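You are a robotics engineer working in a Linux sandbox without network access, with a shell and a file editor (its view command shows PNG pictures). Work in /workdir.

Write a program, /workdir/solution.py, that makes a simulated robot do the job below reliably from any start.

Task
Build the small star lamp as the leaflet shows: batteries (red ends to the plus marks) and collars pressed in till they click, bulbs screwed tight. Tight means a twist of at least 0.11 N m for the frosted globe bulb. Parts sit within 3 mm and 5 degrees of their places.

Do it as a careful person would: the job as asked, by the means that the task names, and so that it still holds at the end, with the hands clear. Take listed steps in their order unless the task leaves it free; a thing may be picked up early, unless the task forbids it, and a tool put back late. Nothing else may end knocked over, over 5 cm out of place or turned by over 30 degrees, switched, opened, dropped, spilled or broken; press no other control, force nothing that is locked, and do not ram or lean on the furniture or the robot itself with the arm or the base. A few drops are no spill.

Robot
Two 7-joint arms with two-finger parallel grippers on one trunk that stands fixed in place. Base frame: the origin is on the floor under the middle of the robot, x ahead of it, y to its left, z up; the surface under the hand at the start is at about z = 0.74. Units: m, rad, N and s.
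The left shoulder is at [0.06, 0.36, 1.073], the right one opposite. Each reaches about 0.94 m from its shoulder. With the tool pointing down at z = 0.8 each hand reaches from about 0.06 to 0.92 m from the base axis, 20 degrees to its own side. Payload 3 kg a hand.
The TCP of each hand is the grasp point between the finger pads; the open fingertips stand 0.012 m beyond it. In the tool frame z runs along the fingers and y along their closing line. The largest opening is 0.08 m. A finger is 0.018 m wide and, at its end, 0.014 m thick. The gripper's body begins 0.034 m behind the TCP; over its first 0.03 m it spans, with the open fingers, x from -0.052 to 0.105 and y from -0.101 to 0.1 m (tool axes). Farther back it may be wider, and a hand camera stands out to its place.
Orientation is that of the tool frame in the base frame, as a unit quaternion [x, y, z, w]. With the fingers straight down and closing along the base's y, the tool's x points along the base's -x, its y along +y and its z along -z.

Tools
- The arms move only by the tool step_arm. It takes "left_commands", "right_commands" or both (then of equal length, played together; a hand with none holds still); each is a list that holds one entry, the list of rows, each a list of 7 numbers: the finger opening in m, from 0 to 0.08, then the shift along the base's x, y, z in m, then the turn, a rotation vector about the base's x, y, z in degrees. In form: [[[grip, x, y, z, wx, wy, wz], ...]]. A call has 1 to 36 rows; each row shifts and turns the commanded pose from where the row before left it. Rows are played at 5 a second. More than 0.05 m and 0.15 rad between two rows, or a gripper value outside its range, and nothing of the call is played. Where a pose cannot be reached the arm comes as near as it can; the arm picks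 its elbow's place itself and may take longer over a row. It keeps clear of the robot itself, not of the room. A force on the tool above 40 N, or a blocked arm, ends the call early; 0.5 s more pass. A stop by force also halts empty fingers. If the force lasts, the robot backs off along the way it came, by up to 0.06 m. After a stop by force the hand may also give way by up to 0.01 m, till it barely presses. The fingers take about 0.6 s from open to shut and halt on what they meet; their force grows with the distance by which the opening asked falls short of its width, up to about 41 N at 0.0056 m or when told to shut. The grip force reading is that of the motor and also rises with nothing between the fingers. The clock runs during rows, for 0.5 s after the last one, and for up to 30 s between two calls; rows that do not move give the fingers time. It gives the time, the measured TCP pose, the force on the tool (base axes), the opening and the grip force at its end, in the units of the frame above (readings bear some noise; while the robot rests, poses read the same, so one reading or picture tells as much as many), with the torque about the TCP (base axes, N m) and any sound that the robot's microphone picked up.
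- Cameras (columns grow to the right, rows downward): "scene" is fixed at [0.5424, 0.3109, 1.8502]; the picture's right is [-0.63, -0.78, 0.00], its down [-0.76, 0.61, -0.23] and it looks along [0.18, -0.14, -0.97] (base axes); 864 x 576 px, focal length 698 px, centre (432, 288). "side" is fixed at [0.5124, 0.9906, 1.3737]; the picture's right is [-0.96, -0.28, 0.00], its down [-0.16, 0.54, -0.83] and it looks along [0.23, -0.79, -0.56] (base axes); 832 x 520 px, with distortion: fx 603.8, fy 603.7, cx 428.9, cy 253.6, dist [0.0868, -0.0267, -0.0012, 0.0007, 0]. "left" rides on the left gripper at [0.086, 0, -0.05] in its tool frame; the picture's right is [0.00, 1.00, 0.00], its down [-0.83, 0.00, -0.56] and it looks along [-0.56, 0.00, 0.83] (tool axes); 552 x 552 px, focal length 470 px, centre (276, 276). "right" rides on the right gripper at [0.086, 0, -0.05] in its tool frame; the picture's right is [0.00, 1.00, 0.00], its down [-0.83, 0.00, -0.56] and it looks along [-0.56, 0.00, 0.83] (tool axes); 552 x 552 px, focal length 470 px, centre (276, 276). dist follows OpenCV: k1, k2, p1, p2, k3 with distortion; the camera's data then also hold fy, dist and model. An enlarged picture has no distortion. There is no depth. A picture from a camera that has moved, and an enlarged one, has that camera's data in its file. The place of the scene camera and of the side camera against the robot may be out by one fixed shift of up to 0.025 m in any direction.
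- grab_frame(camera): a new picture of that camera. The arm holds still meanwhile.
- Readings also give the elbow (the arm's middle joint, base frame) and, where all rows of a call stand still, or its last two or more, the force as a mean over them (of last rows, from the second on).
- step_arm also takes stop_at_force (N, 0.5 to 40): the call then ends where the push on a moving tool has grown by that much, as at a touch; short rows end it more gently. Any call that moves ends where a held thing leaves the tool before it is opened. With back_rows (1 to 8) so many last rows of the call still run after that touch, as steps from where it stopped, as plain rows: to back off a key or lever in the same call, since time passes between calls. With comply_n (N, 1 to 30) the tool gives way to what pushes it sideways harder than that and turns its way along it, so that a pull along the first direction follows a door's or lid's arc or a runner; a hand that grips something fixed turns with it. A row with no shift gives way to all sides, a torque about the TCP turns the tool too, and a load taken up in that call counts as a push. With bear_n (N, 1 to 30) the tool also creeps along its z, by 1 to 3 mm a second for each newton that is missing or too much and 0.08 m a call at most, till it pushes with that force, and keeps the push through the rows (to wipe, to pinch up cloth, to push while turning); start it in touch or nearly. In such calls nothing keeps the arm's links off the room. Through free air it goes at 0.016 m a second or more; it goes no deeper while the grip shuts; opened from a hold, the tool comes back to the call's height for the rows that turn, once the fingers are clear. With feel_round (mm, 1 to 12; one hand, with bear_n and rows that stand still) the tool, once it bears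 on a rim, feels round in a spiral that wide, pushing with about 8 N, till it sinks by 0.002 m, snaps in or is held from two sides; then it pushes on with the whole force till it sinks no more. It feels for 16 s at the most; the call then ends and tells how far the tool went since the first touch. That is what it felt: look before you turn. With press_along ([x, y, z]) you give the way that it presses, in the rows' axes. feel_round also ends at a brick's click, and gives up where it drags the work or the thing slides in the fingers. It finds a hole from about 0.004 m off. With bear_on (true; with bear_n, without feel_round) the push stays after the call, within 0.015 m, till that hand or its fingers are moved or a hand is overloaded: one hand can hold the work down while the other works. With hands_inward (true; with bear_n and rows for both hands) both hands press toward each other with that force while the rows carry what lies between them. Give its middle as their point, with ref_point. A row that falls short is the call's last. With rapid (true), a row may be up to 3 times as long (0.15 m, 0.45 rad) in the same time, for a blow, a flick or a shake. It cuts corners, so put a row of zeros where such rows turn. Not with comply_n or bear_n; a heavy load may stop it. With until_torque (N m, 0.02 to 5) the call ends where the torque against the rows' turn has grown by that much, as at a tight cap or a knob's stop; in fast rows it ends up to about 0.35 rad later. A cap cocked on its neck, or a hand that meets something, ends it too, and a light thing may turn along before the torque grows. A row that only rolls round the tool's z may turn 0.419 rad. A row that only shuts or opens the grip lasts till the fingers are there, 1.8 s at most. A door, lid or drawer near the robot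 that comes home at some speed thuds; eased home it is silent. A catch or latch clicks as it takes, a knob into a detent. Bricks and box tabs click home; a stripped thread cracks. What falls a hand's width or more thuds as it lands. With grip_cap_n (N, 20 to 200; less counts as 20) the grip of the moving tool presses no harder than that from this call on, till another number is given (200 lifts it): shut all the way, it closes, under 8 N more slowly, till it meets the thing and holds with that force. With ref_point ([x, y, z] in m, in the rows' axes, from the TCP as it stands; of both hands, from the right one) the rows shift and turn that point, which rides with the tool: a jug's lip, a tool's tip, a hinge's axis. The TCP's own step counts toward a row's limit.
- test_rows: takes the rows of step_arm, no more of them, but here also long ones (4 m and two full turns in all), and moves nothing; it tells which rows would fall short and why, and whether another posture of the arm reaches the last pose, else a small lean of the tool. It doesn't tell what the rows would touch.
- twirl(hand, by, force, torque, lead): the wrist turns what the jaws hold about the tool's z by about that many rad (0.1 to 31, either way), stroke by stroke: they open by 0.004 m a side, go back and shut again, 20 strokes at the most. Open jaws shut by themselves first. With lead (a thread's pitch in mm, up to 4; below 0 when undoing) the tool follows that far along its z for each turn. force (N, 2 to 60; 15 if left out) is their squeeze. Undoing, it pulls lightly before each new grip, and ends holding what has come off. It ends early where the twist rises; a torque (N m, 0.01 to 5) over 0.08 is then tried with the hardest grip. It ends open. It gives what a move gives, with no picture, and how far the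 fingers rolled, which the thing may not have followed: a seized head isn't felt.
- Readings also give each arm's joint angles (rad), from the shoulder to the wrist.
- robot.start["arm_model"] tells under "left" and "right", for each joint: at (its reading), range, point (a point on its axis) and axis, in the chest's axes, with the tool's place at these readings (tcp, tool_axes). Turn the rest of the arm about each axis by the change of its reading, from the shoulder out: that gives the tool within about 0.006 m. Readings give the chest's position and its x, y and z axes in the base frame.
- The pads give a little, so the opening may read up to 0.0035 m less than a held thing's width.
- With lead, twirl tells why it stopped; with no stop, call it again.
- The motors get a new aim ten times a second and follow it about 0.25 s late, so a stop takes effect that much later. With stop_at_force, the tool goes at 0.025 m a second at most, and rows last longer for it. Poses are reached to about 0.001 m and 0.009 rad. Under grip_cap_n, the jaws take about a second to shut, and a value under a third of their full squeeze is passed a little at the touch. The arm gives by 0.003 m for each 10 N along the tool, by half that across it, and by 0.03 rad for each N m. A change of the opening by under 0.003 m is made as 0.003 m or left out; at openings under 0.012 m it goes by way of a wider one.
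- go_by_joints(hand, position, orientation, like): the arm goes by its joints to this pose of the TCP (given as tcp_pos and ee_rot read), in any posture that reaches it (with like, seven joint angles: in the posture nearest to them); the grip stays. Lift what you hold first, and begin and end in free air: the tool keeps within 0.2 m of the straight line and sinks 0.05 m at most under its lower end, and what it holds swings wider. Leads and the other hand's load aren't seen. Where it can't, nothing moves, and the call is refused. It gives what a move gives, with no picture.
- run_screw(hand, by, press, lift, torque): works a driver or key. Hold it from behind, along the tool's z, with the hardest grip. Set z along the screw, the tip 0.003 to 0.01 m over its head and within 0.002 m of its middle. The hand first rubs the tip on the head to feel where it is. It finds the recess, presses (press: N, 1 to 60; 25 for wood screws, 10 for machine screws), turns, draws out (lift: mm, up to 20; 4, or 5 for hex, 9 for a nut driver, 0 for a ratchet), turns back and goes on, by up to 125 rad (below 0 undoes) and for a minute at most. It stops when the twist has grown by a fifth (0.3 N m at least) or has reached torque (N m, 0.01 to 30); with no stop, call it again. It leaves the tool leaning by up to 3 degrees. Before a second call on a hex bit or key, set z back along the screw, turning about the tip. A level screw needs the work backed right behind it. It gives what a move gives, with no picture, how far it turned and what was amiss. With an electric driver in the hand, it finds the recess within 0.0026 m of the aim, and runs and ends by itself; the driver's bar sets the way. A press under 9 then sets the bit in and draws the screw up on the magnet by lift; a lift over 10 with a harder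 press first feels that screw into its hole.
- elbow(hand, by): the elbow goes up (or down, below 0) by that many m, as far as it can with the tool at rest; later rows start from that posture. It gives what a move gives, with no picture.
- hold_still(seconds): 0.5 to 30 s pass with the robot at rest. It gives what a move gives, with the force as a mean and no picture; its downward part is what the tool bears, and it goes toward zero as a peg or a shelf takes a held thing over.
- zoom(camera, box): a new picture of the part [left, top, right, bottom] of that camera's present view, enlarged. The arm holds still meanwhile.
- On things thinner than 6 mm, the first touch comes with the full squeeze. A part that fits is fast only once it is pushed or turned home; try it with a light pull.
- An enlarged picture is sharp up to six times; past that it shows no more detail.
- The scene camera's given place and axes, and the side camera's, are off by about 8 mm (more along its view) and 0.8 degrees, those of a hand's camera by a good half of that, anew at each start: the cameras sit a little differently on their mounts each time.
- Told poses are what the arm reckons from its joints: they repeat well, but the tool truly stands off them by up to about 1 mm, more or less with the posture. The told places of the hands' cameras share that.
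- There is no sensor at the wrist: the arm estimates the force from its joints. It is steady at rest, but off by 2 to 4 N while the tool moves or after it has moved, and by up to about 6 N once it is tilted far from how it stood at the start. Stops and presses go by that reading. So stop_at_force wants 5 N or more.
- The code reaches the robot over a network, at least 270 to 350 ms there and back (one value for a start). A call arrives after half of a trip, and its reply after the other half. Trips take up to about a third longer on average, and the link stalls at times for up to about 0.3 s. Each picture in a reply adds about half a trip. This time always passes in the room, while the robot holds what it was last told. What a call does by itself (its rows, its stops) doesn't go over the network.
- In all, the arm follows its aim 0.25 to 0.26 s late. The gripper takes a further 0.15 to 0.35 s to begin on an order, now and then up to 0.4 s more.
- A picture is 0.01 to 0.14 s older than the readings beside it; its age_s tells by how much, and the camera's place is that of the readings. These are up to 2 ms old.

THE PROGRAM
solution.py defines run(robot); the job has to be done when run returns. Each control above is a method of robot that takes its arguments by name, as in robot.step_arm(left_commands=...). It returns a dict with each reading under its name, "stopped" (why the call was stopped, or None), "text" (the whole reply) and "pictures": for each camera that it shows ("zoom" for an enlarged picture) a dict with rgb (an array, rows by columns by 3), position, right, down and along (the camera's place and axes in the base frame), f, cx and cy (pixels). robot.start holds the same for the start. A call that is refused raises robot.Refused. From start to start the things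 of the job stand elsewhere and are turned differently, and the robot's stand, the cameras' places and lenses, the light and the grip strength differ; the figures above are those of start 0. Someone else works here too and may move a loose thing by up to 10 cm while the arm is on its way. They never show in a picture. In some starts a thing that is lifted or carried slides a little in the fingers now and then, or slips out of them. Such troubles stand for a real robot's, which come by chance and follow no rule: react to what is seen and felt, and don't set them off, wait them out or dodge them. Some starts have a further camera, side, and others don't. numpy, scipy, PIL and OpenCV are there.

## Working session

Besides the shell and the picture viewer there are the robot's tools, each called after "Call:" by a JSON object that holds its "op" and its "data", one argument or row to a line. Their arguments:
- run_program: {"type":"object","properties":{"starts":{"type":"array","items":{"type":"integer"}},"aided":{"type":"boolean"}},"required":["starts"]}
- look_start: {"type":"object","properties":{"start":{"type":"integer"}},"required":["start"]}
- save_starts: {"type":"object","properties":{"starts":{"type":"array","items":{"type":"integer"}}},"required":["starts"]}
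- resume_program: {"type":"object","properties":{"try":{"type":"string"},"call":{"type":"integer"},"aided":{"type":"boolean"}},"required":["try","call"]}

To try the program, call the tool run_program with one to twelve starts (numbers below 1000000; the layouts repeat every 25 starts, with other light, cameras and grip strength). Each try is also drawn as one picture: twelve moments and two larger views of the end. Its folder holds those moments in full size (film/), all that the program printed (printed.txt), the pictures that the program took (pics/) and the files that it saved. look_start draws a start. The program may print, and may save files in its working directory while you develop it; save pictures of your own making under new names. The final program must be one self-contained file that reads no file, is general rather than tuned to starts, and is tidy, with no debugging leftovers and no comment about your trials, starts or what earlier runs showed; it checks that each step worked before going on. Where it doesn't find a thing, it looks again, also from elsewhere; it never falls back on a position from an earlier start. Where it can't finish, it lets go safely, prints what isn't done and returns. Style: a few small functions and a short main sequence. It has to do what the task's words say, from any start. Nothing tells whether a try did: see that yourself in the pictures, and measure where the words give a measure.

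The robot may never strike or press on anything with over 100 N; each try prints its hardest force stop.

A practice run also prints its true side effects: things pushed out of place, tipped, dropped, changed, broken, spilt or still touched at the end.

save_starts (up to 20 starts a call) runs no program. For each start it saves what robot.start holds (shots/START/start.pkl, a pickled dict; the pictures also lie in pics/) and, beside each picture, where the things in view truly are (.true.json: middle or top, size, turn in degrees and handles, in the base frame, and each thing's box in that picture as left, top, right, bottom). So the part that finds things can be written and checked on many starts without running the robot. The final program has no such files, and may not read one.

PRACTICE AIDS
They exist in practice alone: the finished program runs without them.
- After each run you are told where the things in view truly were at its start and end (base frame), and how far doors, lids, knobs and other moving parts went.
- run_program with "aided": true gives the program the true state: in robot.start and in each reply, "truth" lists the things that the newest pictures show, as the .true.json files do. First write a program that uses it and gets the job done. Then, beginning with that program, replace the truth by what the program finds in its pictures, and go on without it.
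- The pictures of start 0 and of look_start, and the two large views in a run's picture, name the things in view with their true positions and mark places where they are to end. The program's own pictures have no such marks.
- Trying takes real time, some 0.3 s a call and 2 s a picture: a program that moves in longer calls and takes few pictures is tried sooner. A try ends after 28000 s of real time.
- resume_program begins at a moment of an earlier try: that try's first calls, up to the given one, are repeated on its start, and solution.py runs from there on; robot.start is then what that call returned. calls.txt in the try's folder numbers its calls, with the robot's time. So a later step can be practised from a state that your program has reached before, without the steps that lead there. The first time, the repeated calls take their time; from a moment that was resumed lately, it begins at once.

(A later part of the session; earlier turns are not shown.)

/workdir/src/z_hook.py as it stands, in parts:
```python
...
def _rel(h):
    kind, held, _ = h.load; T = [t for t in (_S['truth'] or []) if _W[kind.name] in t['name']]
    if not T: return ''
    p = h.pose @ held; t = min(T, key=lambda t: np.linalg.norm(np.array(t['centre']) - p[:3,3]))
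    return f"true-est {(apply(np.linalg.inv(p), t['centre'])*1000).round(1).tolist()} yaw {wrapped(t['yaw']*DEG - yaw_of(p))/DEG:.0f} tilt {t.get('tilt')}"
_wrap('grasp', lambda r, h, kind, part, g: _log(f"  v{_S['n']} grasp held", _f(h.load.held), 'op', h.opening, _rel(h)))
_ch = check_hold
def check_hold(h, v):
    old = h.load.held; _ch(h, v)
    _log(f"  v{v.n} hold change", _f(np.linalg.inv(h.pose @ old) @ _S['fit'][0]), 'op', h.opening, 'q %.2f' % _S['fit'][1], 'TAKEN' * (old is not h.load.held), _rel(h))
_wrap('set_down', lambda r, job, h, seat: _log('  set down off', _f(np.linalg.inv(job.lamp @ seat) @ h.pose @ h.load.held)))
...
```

Call:
{"op": "run_program", "data": {
  "starts": [1,2,3],
  "aided": true
}}

```text
start 1: the program ran to its end; ended at 734 s after 460 calls; force stops 0; side effects: none; picture: runs/023_start1/film.png
truly, at the start (base frame, m): black star pan middle [0.786, 0.146, 0.762], turned -77.0 degrees; copper star face middle [0.807, 0.482, 0.753], turned -108.0 degrees; blue battery middle [0.63, -0.057, 0.753], turned -109.0 degrees; blue battery middle [0.669, -0.07, 0.753], turned -109.0 degrees; brass collar middle [0.736, -0.078, 0.747], turned -90.0 degrees; brass collar middle [0.719, -0.125, 0.747], turned -94.0 degrees; brass collar middle [0.707, -0.223, 0.747], turned -82.0 degrees; brass collar middle [0.662, -0.14, 0.747], turned -87.0 degrees; brass collar middle [0.606, -0.193, 0.747], turned -109.0 degrees; frosted globe bulb middle [0.869, -0.071, 0.773], turned -90.0 degrees; frosted globe bulb middle [0.869, -0.139, 0.773], turned -90.0 degrees; frosted globe bulb middle [0.869, -0.207, 0.773], turned -90.0 degrees; frosted globe bulb middle [0.805, -0.105, 0.773], turned -90.0 degrees; frosted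 globe bulb middle [0.805, -0.173, 0.773], turned -90.0 degrees; battery rest middle [0.65, -0.063, 0.744], turned -109.0 degrees; gingerbread fence middle [0.699, -0.397, 0.77], turned -90.0 degrees
truly, at the end (base frame, m): black star pan middle [0.837, 0.206, 0.762], turned 149.0 degrees; copper star face middle [0.831, 0.22, 0.78], turned 77.0 degrees; blue battery middle [0.851, 0.23, 0.756], turned 149.0 degrees; blue battery middle [0.836, 0.205, 0.756], turned 149.0 degrees; brass collar middle [0.837, 0.291, 0.777], turned 140.0 degrees; brass collar middle [0.911, 0.246, 0.777], turned 156.0 degrees; brass collar middle [0.805, 0.154, 0.777], turned 176.0 degrees; brass collar middle [0.771, 0.234, 0.777], turned 162.0 degrees; brass collar middle [0.892, 0.161, 0.777], turned 148.0 degrees; frosted globe bulb middle [0.837, 0.291, 0.806], turned 164.0 degrees; frosted globe bulb middle [0.911, 0.246, 0.806], turned 174.0 degrees; frosted globe bulb middle [0.771, 0.234, 0.806], turned 169.0 degrees; frosted globe bulb middle [0.892, 0.161, 0.797], turned 168.0 degrees; frosted globe bulb middle [0.805, 0.154, 0.797], turned 170.0 degrees; leaflet middle [1.091, 0.099, 0.873], turned -96.0 degrees; gingerbread fence middle [0.699, -0.397, 0.77], turned -90.0 degrees
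 stretched; short by 0.01 m and 0.10']
[ 729.5 c456]      l [] [0.843, 0.1674, 0.9066] f [0.7, -1.3, 1.5] tq 0.05 op 0.046   ['left hand out of reach, approached as far as the arm can: row 1 (row 1: the arm is stretched; short by 0.012 m and 0.105']
[ 730.5 c457]      l [] [0.8434, 0.1678, 0.906] f [0.3, -1.3, 0.5] tq 0.06 op 0.046   ['left hand out of reach, approached as far as the arm can: row 1 (row 1: the arm is stretched; short by 0.011 m and 0.105']
[ 730.5 c457] !!!! setback the left hand can't reach [0.893 0.161 0.876]
tighten_bulb: the left hand can't reach [0.893 0.161 0.876]
[ 731.7 c458]      l [] [0.8435, 0.1678, 0.9044] f [0.6, -2.3, 1.8] tq 0.01 op 0.046   ['left hand out of reach, approached as far as the arm can: row 1 (row 1: the arm is stretched; short by 0.011 m and 0.105']
[ 732.7 c459]      l [] [0.8437, 0.1679, 0.9052] f [1.0, -3.0, 1.8] tq 0.0 op 0.046   ['left hand out of reach, approached as far as the arm can: row 1 (row 1: the arm is stretched; short by 0.011 m and 0.105']
[ 733.9 c460]      l [] [0.8436, 0.168, 0.9037] f [1.1, -0.6, 0.7] tq -0.06 op 0.046   ['left hand out of reach, approached as far as the arm can: row 1 (row 1: the arm is stretched; short by 0.011 m and 0.105']
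[ 733.9 c460] !!!! setback the left hand can't reach [0.893 0.161 0.876]
Traceback (most recent call last):
  File "solution.py", line 1084, in run
    try: _run(_Robot(robot))
         ~~~~^^^^^^^^^^^^^^^
  File "solution.py", line 989, in run
    attempt(job, tighten_bulb, index)
    ~~~~~~~^^^^^^^^^^^^^^^^^^^^^^^^^^
  File "solution.py", line 1069, in attempt
    r = _attempt(job, step, *a)
  File "solution.py", line 962, in attempt
    return step(job, *arguments)
  File "solution.py", line 938, in tighten_bulb
    hand.travel(hand.aimed(job.socket(index, LOOSE_BULB + 0.06), 105 * DEG))
    ~~~~~~~~~~~^^^^^^^^^^^^^^^^^^^^^^^^^^^^^^^^^^^^^^^^^^^^^^^^^^^^^^^^^^^^^
  File "solution.py", line 449, in travel
    self.reach(*ends, target)
    ~~~~~~~~~~^^^^^^^^^^^^^^^
  File "solution.py", line 444, in reach
    raise Setback(f"the {self.side} hand can't reach {targets[0][:3, 3].round(3)}")
          ~~~~~~~^^^^^^^^^^^^^^^^^^^^^^^^^^^^^^^^^^^^^^^^^^^^^^^^^^^^^^^^^^^^^^^^^^
  File "solution.py", line 1061, in _sb2
    if _S['fails'] > _S.get('maxfail', 99): raise RuntimeError('dev: too many setbacks')
                                            ^^^^^^^^^^^^^^^^^^^^^^^^^^^^^^^^^^^^^^^^^^^^
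RuntimeError: dev: too many setbacks

[ 733.9 c460] end wall 1815

start 2: the program ran to its end; ended at 496 s after 298 calls; force stops 0; side effects: none; picture: runs/023_start2/film.png
truly, at the start (base frame, m): black star pan middle [0.711, 0.135, 0.762], turned -81.0 degrees; copper star face middle [0.784, 0.467, 0.753], turned -94.0 degrees; blue battery middle [0.613, -0.071, 0.753], turned -94.0 degrees; blue battery middle [0.654, -0.074, 0.753], turned -94.0 degrees; brass collar middle [0.716, -0.046, 0.747], turned -86.0 degrees; brass collar middle [0.746, -0.114, 0.747], turned -128.0 degrees; brass collar middle [0.704, -0.233, 0.747], turned -102.0 degrees; brass collar middle [0.597, -0.157, 0.747], turned -108.0 degrees; brass collar middle [0.726, -0.172, 0.747], turned -110.0 degrees; frosted globe bulb middle [0.892, -0.109, 0.773], turned -85.0 degrees; frosted globe bulb middle [0.897, -0.177, 0.773], turned -85.0 degrees; frosted globe bulb middle [0.903, -0.245, 0.773], turned -85.0 degrees; frosted globe bulb middle [0.831, -0.148, 0.773], turned -85.0 degrees; frosted globe bulb middle [0.836, -0.216, 0.773], turned -85.0 degrees; gingerbread fence middle [0.699, -0.397, 0.77], turned -90.0 degrees; battery rest middle [0.634, -0.072, 0.744], turned -94.0 degrees
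truly, at the end (base frame, m): black star pan middle [0.778, 0.188, 0.762], turned 126.0 degrees; copper star face middle [0.779, 0.202, 0.78], turned 54.0 degrees; blue battery middle [0.8, 0.204, 0.756], turned 126.0 degrees; blue battery middle [0.777, 0.187, 0.756], turned 126.0 degrees; brass collar middle [0.811, 0.266, 0.777], turned 131.0 degrees; brass collar middle [0.862, 0.195, 0.777], turned 102.0 degrees; brass collar middle [0.729, 0.151, 0.777], turned 135.0 degrees; brass collar middle [0.728, 0.238, 0.777], turned 111.0 degrees; brass collar middle [0.812, 0.125, 0.777], turned 127.0 degrees; frosted globe bulb middle [0.811, 0.266, 0.806], turned 149.0 degrees; frosted globe bulb middle [0.862, 0.195, 0.806], turned 158.0 degrees; frosted globe bulb middle [0.728, 0.238, 0.806], turned 152.0 degrees; frosted globe bulb middle [0.812, 0.125, 0.806], turned 154.0 degrees; frosted globe bulb middle [0.729, 0.151, 0.797], turned 152.0 degrees; leaflet middle [1.065, 0.213, 0.873], turned -100.0 degrees; gingerbread fence middle [0.699, -0.397, 0.77], turned -90.0 degrees
tretched; short by 0.013 m and 0.087']
[ 489.3 c292] !!!! setback the left hand can't reach [0.864 0.194 0.876]
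tighten_bulb: the left hand can't reach [0.864 0.194 0.876]
[ 490.4 c293]      l [] [0.8512, 0.1957, 0.8791] f [0.7, 1.4, 0.3] tq 0.14 op 0.0459   ['left hand out of reach, approached as far as the arm can: row 1 (row 1: the arm is stretched; short by 0.013 m and 0.087']
[ 491.5 c294]      l [] [0.851, 0.1957, 0.879] f [0.4, 0.8, 0.3] tq 0.12 op 0.0459   ['left hand out of reach, approached as far as the arm can: row 1 (row 1: the arm is stretched; short by 0.013 m and 0.07 ']
[ 492.6 c295]      l [] [0.8512, 0.1957, 0.8793] f [0.7, -0.2, -0.1] tq 0.1 op 0.0459   ['left hand out of reach, approached as far as the arm can: row 1 (row 1: the arm is stretched; short by 0.013 m and 0.07 ']
[ 492.6 c295] !!!! setback the left hand can't reach [0.864 0.194 0.876]
tighten_bulb: the left hand can't reach [0.864 0.194 0.876]
[ 493.9 c296]      l [] [0.851, 0.1965, 0.8788] f [0.7, 0.8, -0.7] tq 0.15 op 0.0459   ['left hand out of reach, approached as far as the arm can: row 1 (row 1: the arm is stretched; short by 0.013 m and 0.07 ']
[ 494.9 c297]      l [] [0.8519, 0.1956, 0.8788] f [0.8, 1.9, -0.9] tq 0.15 op 0.0459   ['left hand out of reach, approached as far as the arm can: row 1 (row 1: the arm is stretched; short by 0.013 m and 0.07 ']
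[ 496.0 c298]      l [] [0.8517, 0.1958, 0.8783] f [1.1, 1.2, -0.6] tq 0.14 op 0.0459   ['left hand out of reach, approached as far as the arm can: row 1 (row 1: the arm is stretched; short by 0.012 m and 0.07 ']
[ 496.0 c298] !!!! setback the left hand can't reach [0.864 0.194 0.876]
tighten_bulb: the left hand can't reach [0.864 0.194 0.876]
[ 496.0 c298] !!!! setback tighten_bulb failed
Traceback (most recent call last):
  File "solution.py", line 1084, in run
    try: _run(_Robot(robot))
         ~~~~^^^^^^^^^^^^^^^
  File "solution.py", line 989, in run
    attempt(job, tighten_bulb, index)
    ~~~~~~~^^^^^^^^^^^^^^^^^^^^^^^^^^
  File "solution.py", line 1069, in attempt
    r = _attempt(job, step, *a)
  File "solution.py", line 968, in attempt
    raise Setback(f"{step.__name__} failed")
          ~~~~~~~^^^^^^^^^^^^^^^^^^^^^^^^^^^
  File "solution.py", line 1061, in _sb2
    if _S['fails'] > _S.get('maxfail', 99): raise RuntimeError('dev: too many setbacks')
                                            ^^^^^^^^^^^^^^^^^^^^^^^^^^^^^^^^^^^^^^^^^^^^
RuntimeError: dev: too many setbacks

[ 496.0 c298] end wall 1112

start 3: the program ran to its end; ended at 479 s after 299 calls; force stops 2, the hardest at 45 N; side effects: none; picture: runs/023_start3/film.png
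truly, at the start (base frame, m): black star pan middle [0.751, 0.132, 0.762], turned -91.0 degrees; copper star face middle [0.697, 0.434, 0.753], turned -90.0 degrees; blue battery middle [0.634, -0.071, 0.753], turned -82.0 degrees; blue battery middle [0.675, -0.065, 0.753], turned -82.0 degrees; brass collar middle [0.727, -0.038, 0.747], turned -80.0 degrees; brass collar middle [0.717, -0.136, 0.747], turned -89.0 degrees; brass collar middle [0.721, -0.207, 0.747], turned -97.0 degrees; brass collar middle [0.645, -0.137, 0.747], turned -78.0 degrees; brass collar middle [0.631, -0.198, 0.747], turned -93.0 degrees; frosted globe bulb middle [0.862, -0.074, 0.773], turned -91.0 degrees; frosted globe bulb middle [0.861, -0.142, 0.773], turned -91.0 degrees; frosted globe bulb middle [0.86, -0.21, 0.773], turned -91.0 degrees; frosted globe bulb middle [0.798, -0.107, 0.773], turned -91.0 degrees; frosted globe bulb middle [0.797, -0.175, 0.773], turned -91.0 degrees; gingerbread fence middle [0.699, -0.397, 0.77], turned -90.0 degrees; flat-topped fir biscuit middle [0.749, -0.402, 0.785], turned -90.0 degrees
truly, at the end (base frame, m): black star pan middle [0.783, 0.185, 0.762], turned 126.0 degrees; copper star face middle [0.783, 0.199, 0.78], turned 54.0 degrees; blue battery middle [0.805, 0.201, 0.756], turned 126.0 degrees; blue battery middle [0.781, 0.184, 0.756], turned 126.0 degrees; brass collar middle [0.816, 0.263, 0.777], turned 147.0 degrees; brass collar middle [0.733, 0.149, 0.778], turned 142.0 degrees; brass collar middle [0.867, 0.192, 0.777], turned 152.0 degrees; brass collar middle [0.733, 0.236, 0.777], turned 149.0 degrees; brass collar middle [0.816, 0.122, 0.777], turned 148.0 degrees; frosted globe bulb middle [0.816, 0.263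, 0.806], turned 140.0 degrees; frosted globe bulb middle [0.867, 0.192, 0.806], turned 150.0 degrees; frosted globe bulb middle [0.733, 0.236, 0.806], turned 145.0 degrees; frosted globe bulb middle [0.816, 0.122, 0.806], turned 144.0 degrees; frosted globe bulb middle [0.733, 0.149, 0.797], turned 143.0 degrees; leaflet middle [1.094, 0.037, 0.873], turned -93.0 degrees; gingerbread fence middle [0.699, -0.397, 0.77], turned -90.0 degrees
retched; short by 0.01 m and 0.07 r']
[ 472.3 c293] !!!! setback the left hand can't reach [0.868 0.192 0.876]
tighten_bulb: the left hand can't reach [0.868 0.192 0.876]
[ 473.3 c294]      l [] [0.8506, 0.1952, 0.8811] f [-0.3, 0.1, 2.0] tq 0.0 op 0.0457   ['left hand out of reach, approached as far as the arm can: row 1 (row 1: the arm is stretched; short by 0.009 m and 0.052']
[ 474.3 c295]      l [] [0.8503, 0.195, 0.8809] f [0.0, 0.4, 1.4] tq 0.02 op 0.0457   ['left hand out of reach, approached as far as the arm can: row 1 (row 1: the arm is stretched; short by 0.019 m and 0.122']
[ 475.3 c296]      l [] [0.8504, 0.1951, 0.8811] f [-0.1, 0.3, 1.3] tq 0.02 op 0.0457   ['left hand out of reach, approached as far as the arm can: row 1 (row 1: the arm is stretched; short by 0.019 m and 0.105']
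[ 475.3 c296] !!!! setback the left hand can't reach [0.868 0.192 0.876]
tighten_bulb: the left hand can't reach [0.868 0.192 0.876]
[ 476.4 c297]      l [] [0.8505, 0.1948, 0.88] f [0.2, 0.3, 1.4] tq 0.02 op 0.0457   ['left hand out of reach, approached as far as the arm can: row 1 (row 1: the arm is stretched; short by 0.018 m and 0.105']
[ 477.4 c298]      l [] [0.8507, 0.1949, 0.8798] f [0.5, -0.3, 0.7] tq -0.01 op 0.0457   ['left hand out of reach, approached as far as the arm can: row 1 (row 1: the arm is stretched; short by 0.018 m and 0.105']
[ 478.4 c299]      l [] [0.8507, 0.1949, 0.8799] f [0.6, -0.2, 0.9] tq -0.01 op 0.0457   ['left hand out of reach, approached as far as the arm can: row 1 (row 1: the arm is stretched; short by 0.018 m and 0.087']
[ 478.4 c299] !!!! setback the left hand can't reach [0.868 0.192 0.876]
tighten_bulb: the left hand can't reach [0.868 0.192 0.876]
[ 478.4 c299] !!!! setback tighten_bulb failed
Traceback (most recent call last):
  File "solution.py", line 1084, in run
    try: _run(_Robot(robot))
         ~~~~^^^^^^^^^^^^^^^
  File "solution.py", line 989, in run
    attempt(job, tighten_bulb, index)
    ~~~~~~~^^^^^^^^^^^^^^^^^^^^^^^^^^
  File "solution.py", line 1069, in attempt
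    r = _attempt(job, step, *a)
  File "solution.py", line 968, in attempt
    raise Setback(f"{step.__name__} failed")
          ~~~~~~~^^^^^^^^^^^^^^^^^^^^^^^^^^^
  File "solution.py", line 1061, in _sb2
    if _S['fails'] > _S.get('maxfail', 99): raise RuntimeError('dev: too many setbacks')
                                            ^^^^^^^^^^^^^^^^^^^^^^^^^^^^^^^^^^^^^^^^^^^^
RuntimeError: dev: too many setbacks

[ 478.4 c299] end wall 1089
```

```bash
cd /workdir; for s in 1 2 3; do head -1 runs/023_start$s/printed.txt; grep -E "==|!!!!" runs/023_start$s/printed.txt | cut -c1-100 | head -34; done
```

```text
wall start 20:05:51
[   0.0 c0] == find_pan [] wall 2
[  13.6 c7] == fit_battery [0] wall 25
[  39.7 c24] == fit_battery [1] wall 78
[  63.3 c39] == calibrate [] wall 125
[  83.9 c48] == lay_face [] wall 155
[ 101.0 c59] !!!! setback the fingers missed the face
[ 135.4 c83] == fit_collar [3] wall 265
[ 173.7 c108] == fit_collar [2] wall 335
[ 201.5 c128] == fit_collar [4] wall 388
[ 252.9 c159] == fit_collar [1] wall 501
[ 284.6 c182] == fit_collar [0] wall 570
[ 313.7 c202] == draw_near [] wall 626
[ 313.7 c202] == stand_bulb [0] wall 626
[ 342.0 c223] == stand_bulb [1] wall 679
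[ 366.1 c241] == stand_bulb [4] wall 725
[ 392.1 c260] == stand_bulb [2] wall 779
[ 417.5 c279] == stand_bulb [3] wall 834
[ 442.5 c298] == tighten_bulb [0] wall 889
[ 558.9 c361] !!!! setback the bulb is not tight yet
[ 664.1 c422] !!!! setback the bulb is not tight yet
[ 723.9 c454] !!!! setback the bulb is not tight yet
[ 730.5 c457] !!!! setback the left hand can't reach [0.893 0.161 0.876]
[ 733.9 c460] !!!! setback the left hand can't reach [0.893 0.161 0.876]
wall start 20:05:52
[   0.0 c0] == find_pan [] wall 2
[  13.3 c7] == fit_battery [0] wall 24
[  39.7 c24] == fit_battery [1] wall 76
[  62.3 c39] == calibrate [] wall 123
[  81.2 c46] == lay_face [] wall 150
[ 112.9 c66] == fit_collar [3] wall 227
[ 145.4 c85] == fit_collar [2] wall 291
[ 169.8 c101] == fit_collar [4] wall 337
[ 194.1 c117] == fit_collar [1] wall 382
[ 242.1 c144] == fit_collar [0] wall 481
[ 272.4 c164] == draw_near [] wall 549
[ 272.4 c164] == stand_bulb [0] wall 549
[ 296.0 c180] == stand_bulb [1] wall 594
[ 317.8 c194] == stand_bulb [4] wall 636
[ 342.0 c209] == stand_bulb [2] wall 682
[ 364.1 c223] == stand_bulb [3] wall 729
[ 386.8 c237] == tighten_bulb [0] wall 774
[ 477.8 c286] !!!! setback the bulb is not tight yet
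[ 486.1 c289] !!!! setback the left hand can't reach [0.864 0.194 0.876]
[ 489.3 c292] !!!! setback the left hand can't reach [0.864 0.194 0.876]
[ 492.6 c295] !!!! setback the left hand can't reach [0.864 0.194 0.876]
[ 496.0 c298] !!!! setback the left hand can't reach [0.864 0.194 0.876]
[ 496.0 c298] !!!! setback tighten_bulb failed
wall start 20:05:52
[   0.0 c0] == find_pan [] wall 1
[  12.9 c7] == fit_battery [0] wall 21
[  39.0 c24] == fit_battery [1] wall 70
[  62.4 c39] == calibrate [] wall 118
[  81.0 c46] == lay_face [] wall 145
[ 107.7 c65] == fit_collar [3] wall 206
[ 138.6 c84] == fit_collar [4] wall 273
[ 161.4 c100] == fit_collar [2] wall 319
[ 186.0 c116] == fit_collar [0] wall 366
[ 242.9 c148] == fit_collar [1] wall 499
[ 267.4 c164] == draw_near [] wall 559
[ 267.4 c164] == stand_bulb [0] wall 559
[ 290.2 c180] == stand_bulb [1] wall 602
[ 311.6 c194] == stand_bulb [4] wall 643
[ 332.2 c208] == stand_bulb [2] wall 682
[ 352.5 c222] == stand_bulb [3] wall 721
[ 372.8 c236] == tighten_bulb [0] wall 762
[ 461.7 c287] !!!! setback the bulb is not tight yet
[ 469.2 c290] !!!! setback the left hand can't reach [0.868 0.192 0.876]
[ 472.3 c293] !!!! setback the left hand can't reach [0.868 0.192 0.876]
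[ 475.3 c296] !!!! setback the left hand can't reach [0.868 0.192 0.876]
[ 478.4 c299] !!!! setback the left hand can't reach [0.868 0.192 0.876]
[ 478.4 c299] !!!! setback tighten_bulb failed
```

```bash
cd /workdir; for s in 1 2 3; do echo S$s; sed -n '/== tighten_bulb/,$p' runs/023_start$s/printed.txt | grep -v "out of reach" | cut -c1-170 | head -$((s==1?48:22)); done
```

```text
S1
[ 442.5 c298] == tighten_bulb [0] wall 889
[ 450.0 c302]   v75 lamp [662.4 145.1 740.0] [0.0 0.0 4.9] q 0.85
[ 450.0 c302]   v75 bulb 0 height 78.31 off [-0.  -1.3 78.3] q 0.99 truth [0.736, 0.151, 0.806] yaw -67.0 tilt 0
[ 457.4 c305]      l [0.3] [0.7354, 0.1517, 0.816] f [-6.1, 0.9, 5.0] tq 0.09 op 0.033   
[ 457.4 c305]     twist 292 of 292 tq 0.09
[ 467.8 c309]      l [0.3] [0.7359, 0.1522, 0.8127] f [0.2, -1.0, 1.7] tq 0.1 op 0.0328   
[ 467.8 c309]     twist 292 of 292 tq 0.10
[ 477.9 c313]      l [0.3] [0.7361, 0.152, 0.8102] f [0.7, -0.5, 4.6] tq 0.09 op 0.0328   
[ 477.9 c313]     twist 292 of 292 tq 0.09
[ 487.3 c317]      l [0.3] [0.7363, 0.1516, 0.8085] f [1.4, -2.4, 1.0] tq 0.05 op 0.0328 the torque grew by the amount asked; the commanded pose is now the measured one  
[ 487.3 c317]     twist 207 of 292 tq 0.05
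[ 488.6 c318]     twist 4 of 4 tq 0.20
[ 489.9 c319]      l [0.3] [0.7353, 0.1503, 0.8085] f [-1.1, 1.0, 1.4] tq 0.03 op 0.033 the torque grew by the amount asked; the commanded pose is now the measured one  
[ 489.9 c319]     twist 25 of 81 tq 0.03
[ 491.1 c320]     twist 4 of 4 tq 0.28
[ 492.4 c321]      l [0.3] [0.7351, 0.15, 0.8085] f [3.0, -0.9, 1.5] tq 0.06 op 0.033 the torque grew by the amount asked; the commanded pose is now the measured one  
[ 492.4 c321]     twist 14 of 51 tq 0.06
[ 493.6 c322]     twist 4 of 4 tq 0.15
[ 494.8 c323]      l [0.3] [0.735, 0.1497, 0.8086] f [2.8, 0.2, 1.8] tq 0.03 op 0.033 the torque grew by the amount asked; the commanded pose is now the measured one  
[ 494.8 c323]     twist 15 of 33 tq 0.03
[ 496.1 c324]     twist 4 of 4 tq 0.07
[ 504.1 c328]      l [0.3] [0.7341, 0.148, 0.8076] f [3.3, -2.5, 1.8] tq -0.06 op 0.033 the torque grew by the amount asked; the commanded pose is now the measured one  
[ 504.1 c328]     twist 17 of 246 tq -0.06
[ 505.3 c329]     twist 4 of 4 tq 0.08
[ 506.6 c330]      l [0.3] [0.7335, 0.1486, 0.8074] f [1.2, -1.3, 1.1] tq 0.05 op 0.033 the torque grew by the amount asked; the commanded pose is now the measured one  
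[ 506.6 c330]     twist 21 of 226 tq 0.05
[ 507.8 c331]     twist 4 of 4 tq 0.19
[ 509.0 c332]      l [0.3] [0.7336, 0.1487, 0.8074] f [3.7, -2.7, 1.6] tq 0.05 op 0.033 the torque grew by the amount asked; the commanded pose is now the measured one  
[ 509.0 c332]     twist 19 of 201 tq 0.05
[ 510.3 c333]     twist 4 of 4 tq 0.21
[ 511.6 c334]      l [0.3] [0.7331, 0.1493, 0.8072] f [2.4, -0.3, 0.9] tq 0.08 op 0.033 the torque grew by the amount asked; the commanded pose is now the measured one  
[ 511.6 c334]     twist 22 of 178 tq 0.08
[ 512.8 c335]     twist 4 of 4 tq 0.20
[ 514.0 c336]      l [0.3] [0.7336, 0.1498, 0.8073] f [3.6, -1.0, 0.6] tq 0.0 op 0.033 the torque grew by the amount asked; the commanded pose is now the measured one  
[ 514.0 c336]     twist 21 of 153 tq 0.00
[ 515.2 c337]     twist 4 of 4 tq 0.10
[ 516.5 c338]      l [0.3] [0.7336, 0.1494, 0.8073] f [4.6, -1.1, 1.2] tq 0.02 op 0.033 the torque grew by the amount asked; the commanded pose is now the measured one  
[ 516.5 c338]     twist 20 of 127 tq 0.02
[ 517.7 c339]     twist 4 of 4 tq 0.11
[ 519.0 c340]      l [0.3] [0.7343, 0.1491, 0.8073] f [5.3, -4.5, 1.8] tq 0.02 op 0.033 the torque grew by the amount asked; the commanded pose is now the measured one  
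[ 519.0 c340]     twist 22 of 103 tq 0.02
[ 520.2 c341]     twist 4 of 4 tq 0.19
[ 521.5 c342]      l [0.3] [0.7318, 0.148, 0.8073] f [2.6, -4.0, 1.3] tq -0.09 op 0.0328 the torque grew by the amount asked; the commanded pose is now the measured one  
[ 521.5 c342]     twist 21 of 78 tq -0.09
[ 522.8 c343]     twist 4 of 4 tq 0.08
[ 524.0 c344]      l [0.3] [0.7312, 0.1502, 0.8072] f [2.5, -3.7, 1.9] tq -0.04 op 0.0328 the torque grew by the amount asked; the commanded pose is now the measured one 
[ 524.0 c344]     twist 17 of 53 tq -0.04
[ 525.3 c345]     twist 4 of 4 tq 0.21
S2
[ 386.8 c237] == tighten_bulb [0] wall 774
[ 394.1 c240]   v73 lamp [661.0 142.0 740.0] [0.0 0.0 5.1] q 0.88
[ 394.1 c240]   v73 bulb 0 height 77.65 off [-0.  -0.7 77.7] q 0.99 truth [0.735, 0.149, 0.806] yaw -59.0 tilt 0
[ 403.4 c243]      l [0.3] [0.7347, 0.1465, 0.8139] f [2.9, 0.4, 1.4] tq 0.11 op 0.033   
[ 403.4 c243]     twist 292 of 292 tq 0.11
[ 413.7 c247]      l [0.3] [0.7341, 0.1466, 0.8109] f [1.1, -0.8, 1.6] tq -0.01 op 0.033   
[ 413.7 c247]     twist 292 of 292 tq -0.01
[ 424.5 c251]      l [0.3] [0.7337, 0.1471, 0.809] f [-5.3, 2.2, 1.9] tq -0.04 op 0.033   
[ 424.5 c251]     twist 292 of 292 tq -0.04
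[ 435.3 c255]      l [0.3] [0.7346, 0.1459, 0.8067] f [0.6, -0.5, 1.1] tq -0.18 op 0.033 the torque grew by the amount asked; the commanded pose is now the measured one  
[ 435.3 c255]     twist 203 of 292 tq -0.18
[ 436.6 c256]     twist 4 of 4 tq 0.19
[ 437.7 c257]      l [0.3] [0.7343, 0.1477, 0.8069] f [0.6, 1.3, -0.3] tq 0.1 op 0.033 the torque grew by the amount asked; the commanded pose is now the measured one  
[ 437.7 c257]     twist 5 of 85 tq 0.10
[ 439.0 c258]     twist 4 of 4 tq 0.21
[ 440.3 c259]      l [0.3] [0.7339, 0.1453, 0.8068] f [1.3, -0.7, 0.7] tq 0.06 op 0.033 the torque grew by the amount asked; the commanded pose is now the measured one  
[ 440.3 c259]     twist 20 of 76 tq 0.06
[ 441.8 c260]     twist 4 of 4 tq 0.20
[ 443.1 c261]      l [0.3] [0.7335, 0.1467, 0.8071] f [0.3, 0.6, -2.4] tq -0.02 op 0.033 the torque grew by the amount asked; the commanded pose is now the measured one  
[ 443.1 c261]     twist 17 of 52 tq -0.02
[ 444.4 c262]     twist 4 of 4 tq 0.08
[ 445.8 c263]      l [0.3] [0.7334, 0.1453, 0.8069] f [2.4, 1.5, 0.0] tq 0.0 op 0.033 the torque grew by the amount asked; the commanded pose is now the measured one  
S3
[ 372.8 c236] == tighten_bulb [0] wall 762
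[ 379.9 c239]   v72 lamp [661.7 143.4 739.9] [0.0 0.0 4.8] q 0.88
[ 379.9 c239]   v72 bulb 0 height 77.0 off [-0.  -0.4 77. ] q 1.00 truth [0.736, 0.15, 0.806] yaw -68.0 tilt 0
[ 387.4 c242]      l [0.3] [0.7345, 0.1494, 0.814] f [0.6, 0.9, 3.7] tq -0.09 op 0.0329   
[ 387.4 c242]     twist 292 of 292 tq -0.09
[ 397.7 c246]      l [0.3] [0.7348, 0.1495, 0.8105] f [0.5, -0.5, 1.9] tq -0.12 op 0.0328   
[ 397.7 c246]     twist 292 of 292 tq -0.12
[ 408.0 c250]      l [0.3] [0.7345, 0.1493, 0.8076] f [-0.5, 0.3, 1.7] tq -0.02 op 0.0328   
[ 408.0 c250]     twist 292 of 292 tq -0.02
[ 418.1 c254]      l [0.3] [0.7346, 0.1487, 0.8063] f [0.0, 1.1, 2.0] tq 0.06 op 0.0328 the torque grew by the amount asked; the commanded pose is now the measured one  
[ 418.1 c254]     twist 207 of 292 tq 0.06
[ 419.3 c255]     twist 4 of 4 tq 0.09
[ 420.5 c256]      l [0.3] [0.7344, 0.1491, 0.8063] f [-0.6, -0.8, 2.2] tq -0.11 op 0.0328 the torque grew by the amount asked; the commanded pose is now the measured one
[ 420.5 c256]     twist 15 of 81 tq -0.11
[ 421.7 c257]     twist 4 of 4 tq 0.19
[ 423.1 c258]      l [0.3] [0.7345, 0.1492, 0.8063] f [2.2, 2.1, 0.5] tq -0.04 op 0.0328 the torque grew by the amount asked; the commanded pose is now the measured one  
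[ 423.1 c258]     twist 26 of 62 tq -0.04
[ 424.4 c259]     twist 4 of 4 tq 0.03
[ 425.8 c260]      l [0.3] [0.7334, 0.1469, 0.8062] f [1.8, 3.8, 2.1] tq -0.23 op 0.0328 the torque grew by the amount asked; the commanded pose is now the measured one  
[ 425.8 c260]     twist 21 of 32 tq -0.23
[ 427.0 c261]     twist 4 of 4 tq 0.16
[ 434.9 c265]      l [0.3] [0.7332, 0.146, 0.8062] f [2.8, -0.8, 1.0] tq -0.11 op 0.0328 the torque grew by the amount asked; the commanded pose is now the measured one  
```

```bash
cd /workdir; for s in 1 2 3; do echo S$s; sed '/== tighten_bulb/,$d' runs/023_start$s/printed.txt | grep -E "hold change|grasp" | sed -E 's/^\[ *([0-9.]+) c[0-9]+\] +//; s/\[[-0-9. ]+\] op/op/; s/hold change//; s/grasp held/G/; s/true-est//' | awk '{printf "%s |", $0; if (NR%3==0) print ""}' | cut -c1-250; done
```

```text
S1
v6 G [-0.3 0.0 10.1] op 0.013  [-0.1, -0.7, 0.0] yaw 0 tilt 6 |v7  [-0.0 0.1 1.8] op 0.013 q 0.53   [-0.5, -0.1, 0.7] yaw -0 tilt 6 |v8  [-0.0 0.2 1.8] op 0.013 q 0.56   [-0.2, 0.4, 0.2] yaw 0 tilt 6 |
v10 G [-0.2 0.0 10.2] op 0.013  [0.2, -0.2, 1.0] yaw 0 tilt 8 |v11  [-0.0 0.1 1.9] op 0.013 q 0.49   [-0.8, -0.0, 1.0] yaw 0 tilt 8 |v12  [0.0 0.0 1.9] op 0.013 q 0.51   [0.2, -0.0, 0.9] yaw 0 tilt 8 |
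v22 G [-0.2 0.0 19.2] op 0.0231  [11.4, 0.0, 13.0] yaw -90 tilt 0 |v23  [0.0 0.1 1.0] op 0.0231 q 0.46   [11.9, -0.2, 12.8] yaw -90 tilt 0 |v25  [-0.0 0.4 0.9] op 0.0231 q 0.40   [11.1, -0.3, 12.7] yaw -90 tilt 0 |
v28 G [-6.5 0.0 7.6] op 0.0299  [0.6, -0.1, -0.0] yaw 57 tilt 0 |v29  [0.0 -0.2 0.8] op 0.0299 q 0.67   [0.5, -0.4, -0.4] yaw 57 tilt 0 |v30  [-0.0 -0.2 1.0] op 0.0299 q 0.59   [0.6, -0.1, 0.2] yaw 57 tilt 0 |
v32 G [-8.1 0.0 7.1] op 0.0297  [-0.4, 0.4, -0.0] yaw 67 tilt 0 |v33  [0.0 -0.1 0.7] op 0.0297 q 0.69   [0.8, 0.2, 0.1] yaw 67 tilt 0 |v34  [-0.0 -0.1 0.8] op 0.0297 q 0.56   [0.1, 0.2, 0.1] yaw 67 tilt 0 |
v37 G [-7.3 0.0 7.5] op 0.0293  [0.9, 0.2, 0.0] yaw 73 tilt 0 |v38  [0.0 -0.2 1.2] op 0.0293 q 0.64   [0.8, -0.1, 0.3] yaw 73 tilt 0 |v39  [0.0 -0.3 1.3] op 0.0293 q 0.64   [0.7, 0.1, -0.1] yaw 73 tilt 0 |
v42 G [-8.1 0.0 6.9] op 0.0297  [0.4, 0.9, -0.0] yaw 54 tilt 0 |v43  [0.0 -0.2 0.7] op 0.0297 q 0.67   [0.4, -0.3, 0.2] yaw 54 tilt 0 |v44  [-0.0 -0.1 0.6] op 0.0297 q 0.64   [0.4, -0.2, -0.2] yaw 54 tilt 0 |
v46 G [-8.2 0.0 6.8] op 0.0299  [1.0, 0.2, -0.0] yaw 86 tilt 0 |v47  [0.0 -0.0 2.1] op 0.0299 q 0.58   [0.2, 0.1, -0.0] yaw 85 tilt 0 |v48  [-0.0 -0.1 1.6] op 0.0299 q 0.67   [0.6, -0.2, -0.4] yaw 86 tilt 0 |
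v51 G [-3.4 0.0 -2.6] op 0.0328  [0.5, 0.7, -9.5] yaw 76 tilt 0 |v52  [-0.0 -0.1 1.4] op 0.0328 q 0.76   [0.2, 0.3, -9.8] yaw 76 tilt 0 |v53  [0.0 -0.1 1.3] op 0.0328 q 0.64   [0.5, 0.7, -10.1] yaw 76 tilt 0 |
v56 G [-4.8 0.0 -1.9] op 0.033  [0.3, 0.1, -9.5] yaw 71 tilt 1 |v57  [0.0 -0.1 1.8] op 0.033 q 0.72   [0.2, 0.2, -9.1] yaw 71 tilt 1 |v58  [-0.0 -0.1 1.9] op 0.033 q 0.69   [0.7, 0.3, -10.1] yaw 71 tilt 2 |
v61 G [-3.3 0.0 -3.3] op 0.0332  [0.0, 1.5, -9.5] yaw 79 tilt 2 |v62  [-0.0 -0.2 1.3] op 0.0332 q 0.72   [0.9, 0.4, -10.1] yaw 80 tilt 2 |v63  [0.0 -0.1 1.4] op 0.033 q 0.67   [0.8, 0.4, -9.4] yaw 80 tilt 2 |
v66 G [-4.6 0.0 -2.7] op 0.0328  [0.1, 0.2, -9.5] yaw 75 tilt 0 |v67  [0.0 -0.0 0.7] op 0.0328 q 0.41   [0.9, -0.1, -10.3] yaw 75 tilt 0 |v68  [-0.0 0.0 0.9] op 0.0328 q 0.47   [0.6, 0.0, -9.7] yaw 75 tilt 0 |
v71 G [-3.1 0.0 -3.2] op 0.0334  [0.4, 1.0, -9.5] yaw 70 tilt 2 |v72  [0.0 -0.3 2.2] op 0.0334 q 0.77 TAKEN  [1.3, 0.8, -11.8] yaw 70 tilt 2 |v73  [0.0 0.0 -0.1] op 0.0334 q 0.81   [0.7, 0.8, -11.6] yaw 70 tilt 2 |
S2
v6 G [0.1 0.0 10.2] op 0.0132  [-0.2, 0.5, -0.0] yaw 0 tilt 7 |v7  [0.0 0.2 1.6] op 0.0132 q 0.53   [-0.6, 0.6, 0.2] yaw 0 tilt 7 |v8  [-0.0 0.3 1.7] op 0.0132 q 0.59   [-0.5, 0.4, 0.7] yaw 0 tilt 6 |
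v10 G [-0.1 0.0 10.2] op 0.0132  [-1.0, 0.7, -0.0] yaw -0 tilt 8 |v11  [0.0 0.3 1.7] op 0.0132 q 0.51   [-0.6, 0.4, -0.2] yaw -0 tilt 8 |v12  [-0.0 0.3 1.7] op 0.0132 q 0.60   [-0.4, -0.1, 0.1] yaw 0 tilt 8 |
v19 G [-0.1 0.0 19.5] op 0.0231  [11.1, 1.3, 13.0] yaw -90 tilt 0 |v20  [0.0 0.3 0.5] op 0.0231 q 0.49   [11.0, 0.8, 12.1] yaw -90 tilt 0 |v22  [0.0 0.7 0.6] op 0.0231 q 0.45   [11.3, 0.9, 12.6] yaw -90 tilt 0 |
v25 G [-3.0 0.0 10.3] op 0.0297  [-0.8, 1.4, -0.0] yaw 68 tilt 0 |v26  [0.0 -0.0 0.8] op 0.0297 q 0.63   [-0.1, 1.1, -0.3] yaw 69 tilt 0 |v27  [0.0 0.0 1.2] op 0.0297 q 0.59   [0.1, 1.4, -0.2] yaw 68 tilt 0 |
v29 G [-2.9 0.0 9.3] op 0.03  [-0.9, 1.4, -0.0] yaw 32 tilt 0 |v30  [-0.0 0.0 0.6] op 0.03 q 0.67   [0.2, 1.2, -0.4] yaw 32 tilt 1 |v31  [0.0 -0.1 0.6] op 0.03 q 0.76   [-0.9, 1.1, 0.2] yaw 32 tilt 0 |
v33 G [-3.4 0.0 10.6] op 0.0297  [-0.7, 2.0, -0.0] yaw 51 tilt 0 |v34  [0.0 -0.2 0.8] op 0.0297 q 0.63   [-0.2, 1.1, -0.5] yaw 50 tilt 0 |v35  [0.0 -0.1 0.9] op 0.0297 q 0.72   [-0.4, 1.0, -0.8] yaw 50 tilt 0 |
v38 G [-4.4 0.0 10.3] op 0.0297  [-1.1, 1.6, -0.0] yaw 54 tilt 0 |v39  [0.0 -0.1 0.5] op 0.0297 q 0.69   [-0.3, 1.0, -0.2] yaw 54 tilt 0 |v40  [0.0 0.0 0.7] op 0.0297 q 0.79   [-0.0, 1.0, -0.8] yaw 54 tilt 0 |
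v44 G [-4.7 0.0 9.9] op 0.0297  [-0.9, 1.1, 0.0] yaw 67 tilt 0 |v45  [0.0 -0.2 0.9] op 0.0297 q 0.65   [-0.3, 1.2, 0.0] yaw 67 tilt 0 |v46  [-0.0 -0.0 1.0] op 0.0297 q 0.70   [0.3, 0.7, -0.7] yaw 67 tilt 0 |
v49 G [-0.2 0.0 0.7] op 0.033  [-0.4, 0.7, -9.5] yaw 83 tilt 0 |v50  [-0.0 -0.0 1.1] op 0.033 q 0.84   [-0.4, 1.7, -9.8] yaw 84 tilt 0 |v51  [0.0 0.0 1.1] op 0.033 q 0.71   [-0.8, 1.2, -10.0] yaw 84 tilt 0 |
v54 G [-0.3 0.0 -0.4] op 0.033  [-0.7, 1.0, -9.5] yaw 80 tilt 0 |v55  [-0.0 -0.1 0.9] op 0.033 q 0.69   [-0.4, 1.4, -10.1] yaw 79 tilt 0 |v56  [-0.0 -0.1 0.8] op 0.033 q 0.65   [-0.6, 0.8, -9.6] yaw 79 tilt 0 |
v59 G [-0.3 0.0 -0.6] op 0.0333  [-1.0, 0.5, -9.5] yaw 86 tilt 0 |v60  [-0.0 0.1 1.1] op 0.0333 q 0.87   [-0.4, 1.5, -10.0] yaw 87 tilt 0 |v61  [-0.0 0.1 1.1] op 0.0333 q 0.81   [-0.9, 1.3, -9.9] yaw 87 tilt 0 |
v64 G [0.4 0.0 -0.0] op 0.033  [-0.5, 0.6, -9.5] yaw 82 tilt 0 |v65  [0.0 -0.1 1.0] op 0.033 q 0.65   [-0.1, 0.8, -9.9] yaw 82 tilt 1 |v66  [0.0 -0.1 1.0] op 0.033 q 0.69   [-0.0, 1.6, -9.2] yaw 82 tilt 0 |
v69 G [0.1 0.0 -0.4] op 0.0333  [-0.3, 0.8, -9.5] yaw 78 tilt 1 |v70  [0.0 -0.0 0.7] op 0.0333 q 0.80   [-0.1, 1.1, -9.7] yaw 77 tilt 1 |v71  [-0.0 -0.0 0.8] op 0.0333 q 0.69   [-0.2, 1.6, -9.6] yaw 78 tilt 1 |
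S3
v6 G [-0.3 0.0 9.9] op 0.013  [-0.7, 0.5, -0.0] yaw -1 tilt 5 |v7  [0.0 -0.3 1.6] op 0.013 q 0.53   [-0.5, -0.5, 0.2] yaw 0 tilt 5 |v8  [-0.0 -0.2 1.6] op 0.013 q 0.59   [-0.4, -0.5, 0.1] yaw 0 tilt 5 |
v10 G [0.5 0.0 9.5] op 0.013  [-0.0, -0.3, 0.0] yaw 0 tilt 10 |v11  [0.0 -0.3 1.6] op 0.013 q 0.59   [-0.1, 0.1, 0.2] yaw 0 tilt 10 |v12  [0.0 -0.3 1.7] op 0.013 q 0.65   [-0.1, 0.3, -0.1] yaw 1 tilt 10 |
v19 G [0.3 0.0 19.9] op 0.0232  [11.1, 0.3, 13.0] yaw -90 tilt 0 |v20  [0.0 -0.3 0.7] op 0.0232 q 0.49   [11.6, -0.4, 13.0] yaw -90 tilt 0 |v22  [0.0 -0.1 0.6] op 0.0232 q 0.56   [11.2, 0.4, 12.3] yaw -90 tilt 1 |
v25 G [-3.5 0.0 9.5] op 0.0293  [-0.9, -1.1, 0.0] yaw 74 tilt 0 |v26  [0.0 -0.0 0.8] op 0.0293 q 0.60   [-1.6, -1.4, -0.1] yaw 74 tilt 0 |v27  [0.0 0.1 1.0] op 0.0293 q 0.64   [-1.2, -1.2, 0.1] yaw 75 tilt 0 |
v29 G [-2.8 0.0 10.5] op 0.0295  [0.0, -1.5, 0.0] yaw 81 tilt 0 |v30  [-0.0 0.1 1.0] op 0.0295 q 0.63   [-0.4, -1.3, 0.0] yaw 81 tilt 0 |v31  [0.0 0.0 1.1] op 0.0295 q 0.76   [-0.5, -1.5, 0.1] yaw 81 tilt 0 |
v33 G [-3.3 0.0 10.2] op 0.0295  [-0.1, -0.7, 0.0] yaw 70 tilt 0 |v34  [0.0 0.1 1.4] op 0.0295 q 0.65   [-0.9, -0.8, -0.3] yaw 70 tilt 0 |v35  [-0.0 0.1 1.4] op 0.0295 q 0.79   [-0.9, -1.5, 0.8] yaw 71 tilt 0 |
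v39 G [-4.4 0.0 9.1] op 0.0293  [-0.5, -1.2, 0.0] yaw 73 tilt 0 |v40  [-0.0 -0.0 1.8] op 0.0293 q 0.65   [-0.6, -0.9, -0.4] yaw 73 tilt 0 |v41  [0.0 0.0 1.9] op 0.0293 q 0.74   [-0.6, -0.7, -0.3] yaw 73 tilt 0 |
v43 G [-3.7 0.0 9.6] op 0.0293  [-1.1, -1.2, 0.0] yaw 71 tilt 0 |v44  [-0.0 0.1 0.9] op 0.0293 q 0.66   [-0.6, -1.7, 0.2] yaw 72 tilt 0 |v45  [-0.0 0.2 0.9] op 0.0293 q 0.74   [-1.3, -1.4, 0.4] yaw 71 tilt 0 |
v48 G [0.6 0.0 0.2] op 0.0329  [-0.5, -0.8, -9.5] yaw 75 tilt 0 |v49  [0.0 0.0 1.6] op 0.0329 q 0.88   [-0.9, -1.5, -9.0] yaw 75 tilt 0 |v50  [0.0 0.0 1.6] op 0.0329 q 0.86   [-0.3, -1.6, -9.7] yaw 75 tilt 0 |
v53 G [-0.5 0.0 0.2] op 0.0329  [0.4, -1.8, -9.5] yaw 70 tilt 0 |v54  [0.0 0.1 2.0] op 0.0329 q 0.73   [-0.5, -1.5, -9.6] yaw 70 tilt 0 |v55  [0.0 0.1 2.0] op 0.0329 q 0.69   [-1.1, -1.2, -9.5] yaw 71 tilt 0 |
v58 G [-0.3 0.0 0.1] op 0.0329  [-0.1, -0.8, -9.5] yaw 78 tilt 0 |v59  [0.0 0.1 1.3] op 0.0329 q 0.73   [-0.3, -0.9, -10.0] yaw 79 tilt 0 |v60  [0.0 0.0 1.2] op 0.0329 q 0.73   [-0.2, -1.0, -9.3] yaw 79 tilt 0 |
v63 G [-0.0 0.0 0.0] op 0.0329  [-0.1, -0.9, -9.5] yaw 74 tilt 0 |v64  [0.0 0.0 1.4] op 0.0329 q 0.63   [-0.5, -1.0, -9.7] yaw 74 tilt 0 |v65  [-0.0 0.0 1.3] op 0.0329 q 0.76   [-0.7, -1.4, -9.9] yaw 74 tilt 0 |
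v68 G [-0.2 0.0 0.7] op 0.0329  [-0.5, -1.7, -9.5] yaw 69 tilt 0 |v69  [0.0 0.0 1.6] op 0.0329 q 0.76   [-0.8, -1.3, -9.6] yaw 70 tilt 0 |v70  [0.0 0.0 1.6] op 0.0329 q 0.78   [-0.7, -1.2, -9.6] yaw 69 tilt 0 |
```

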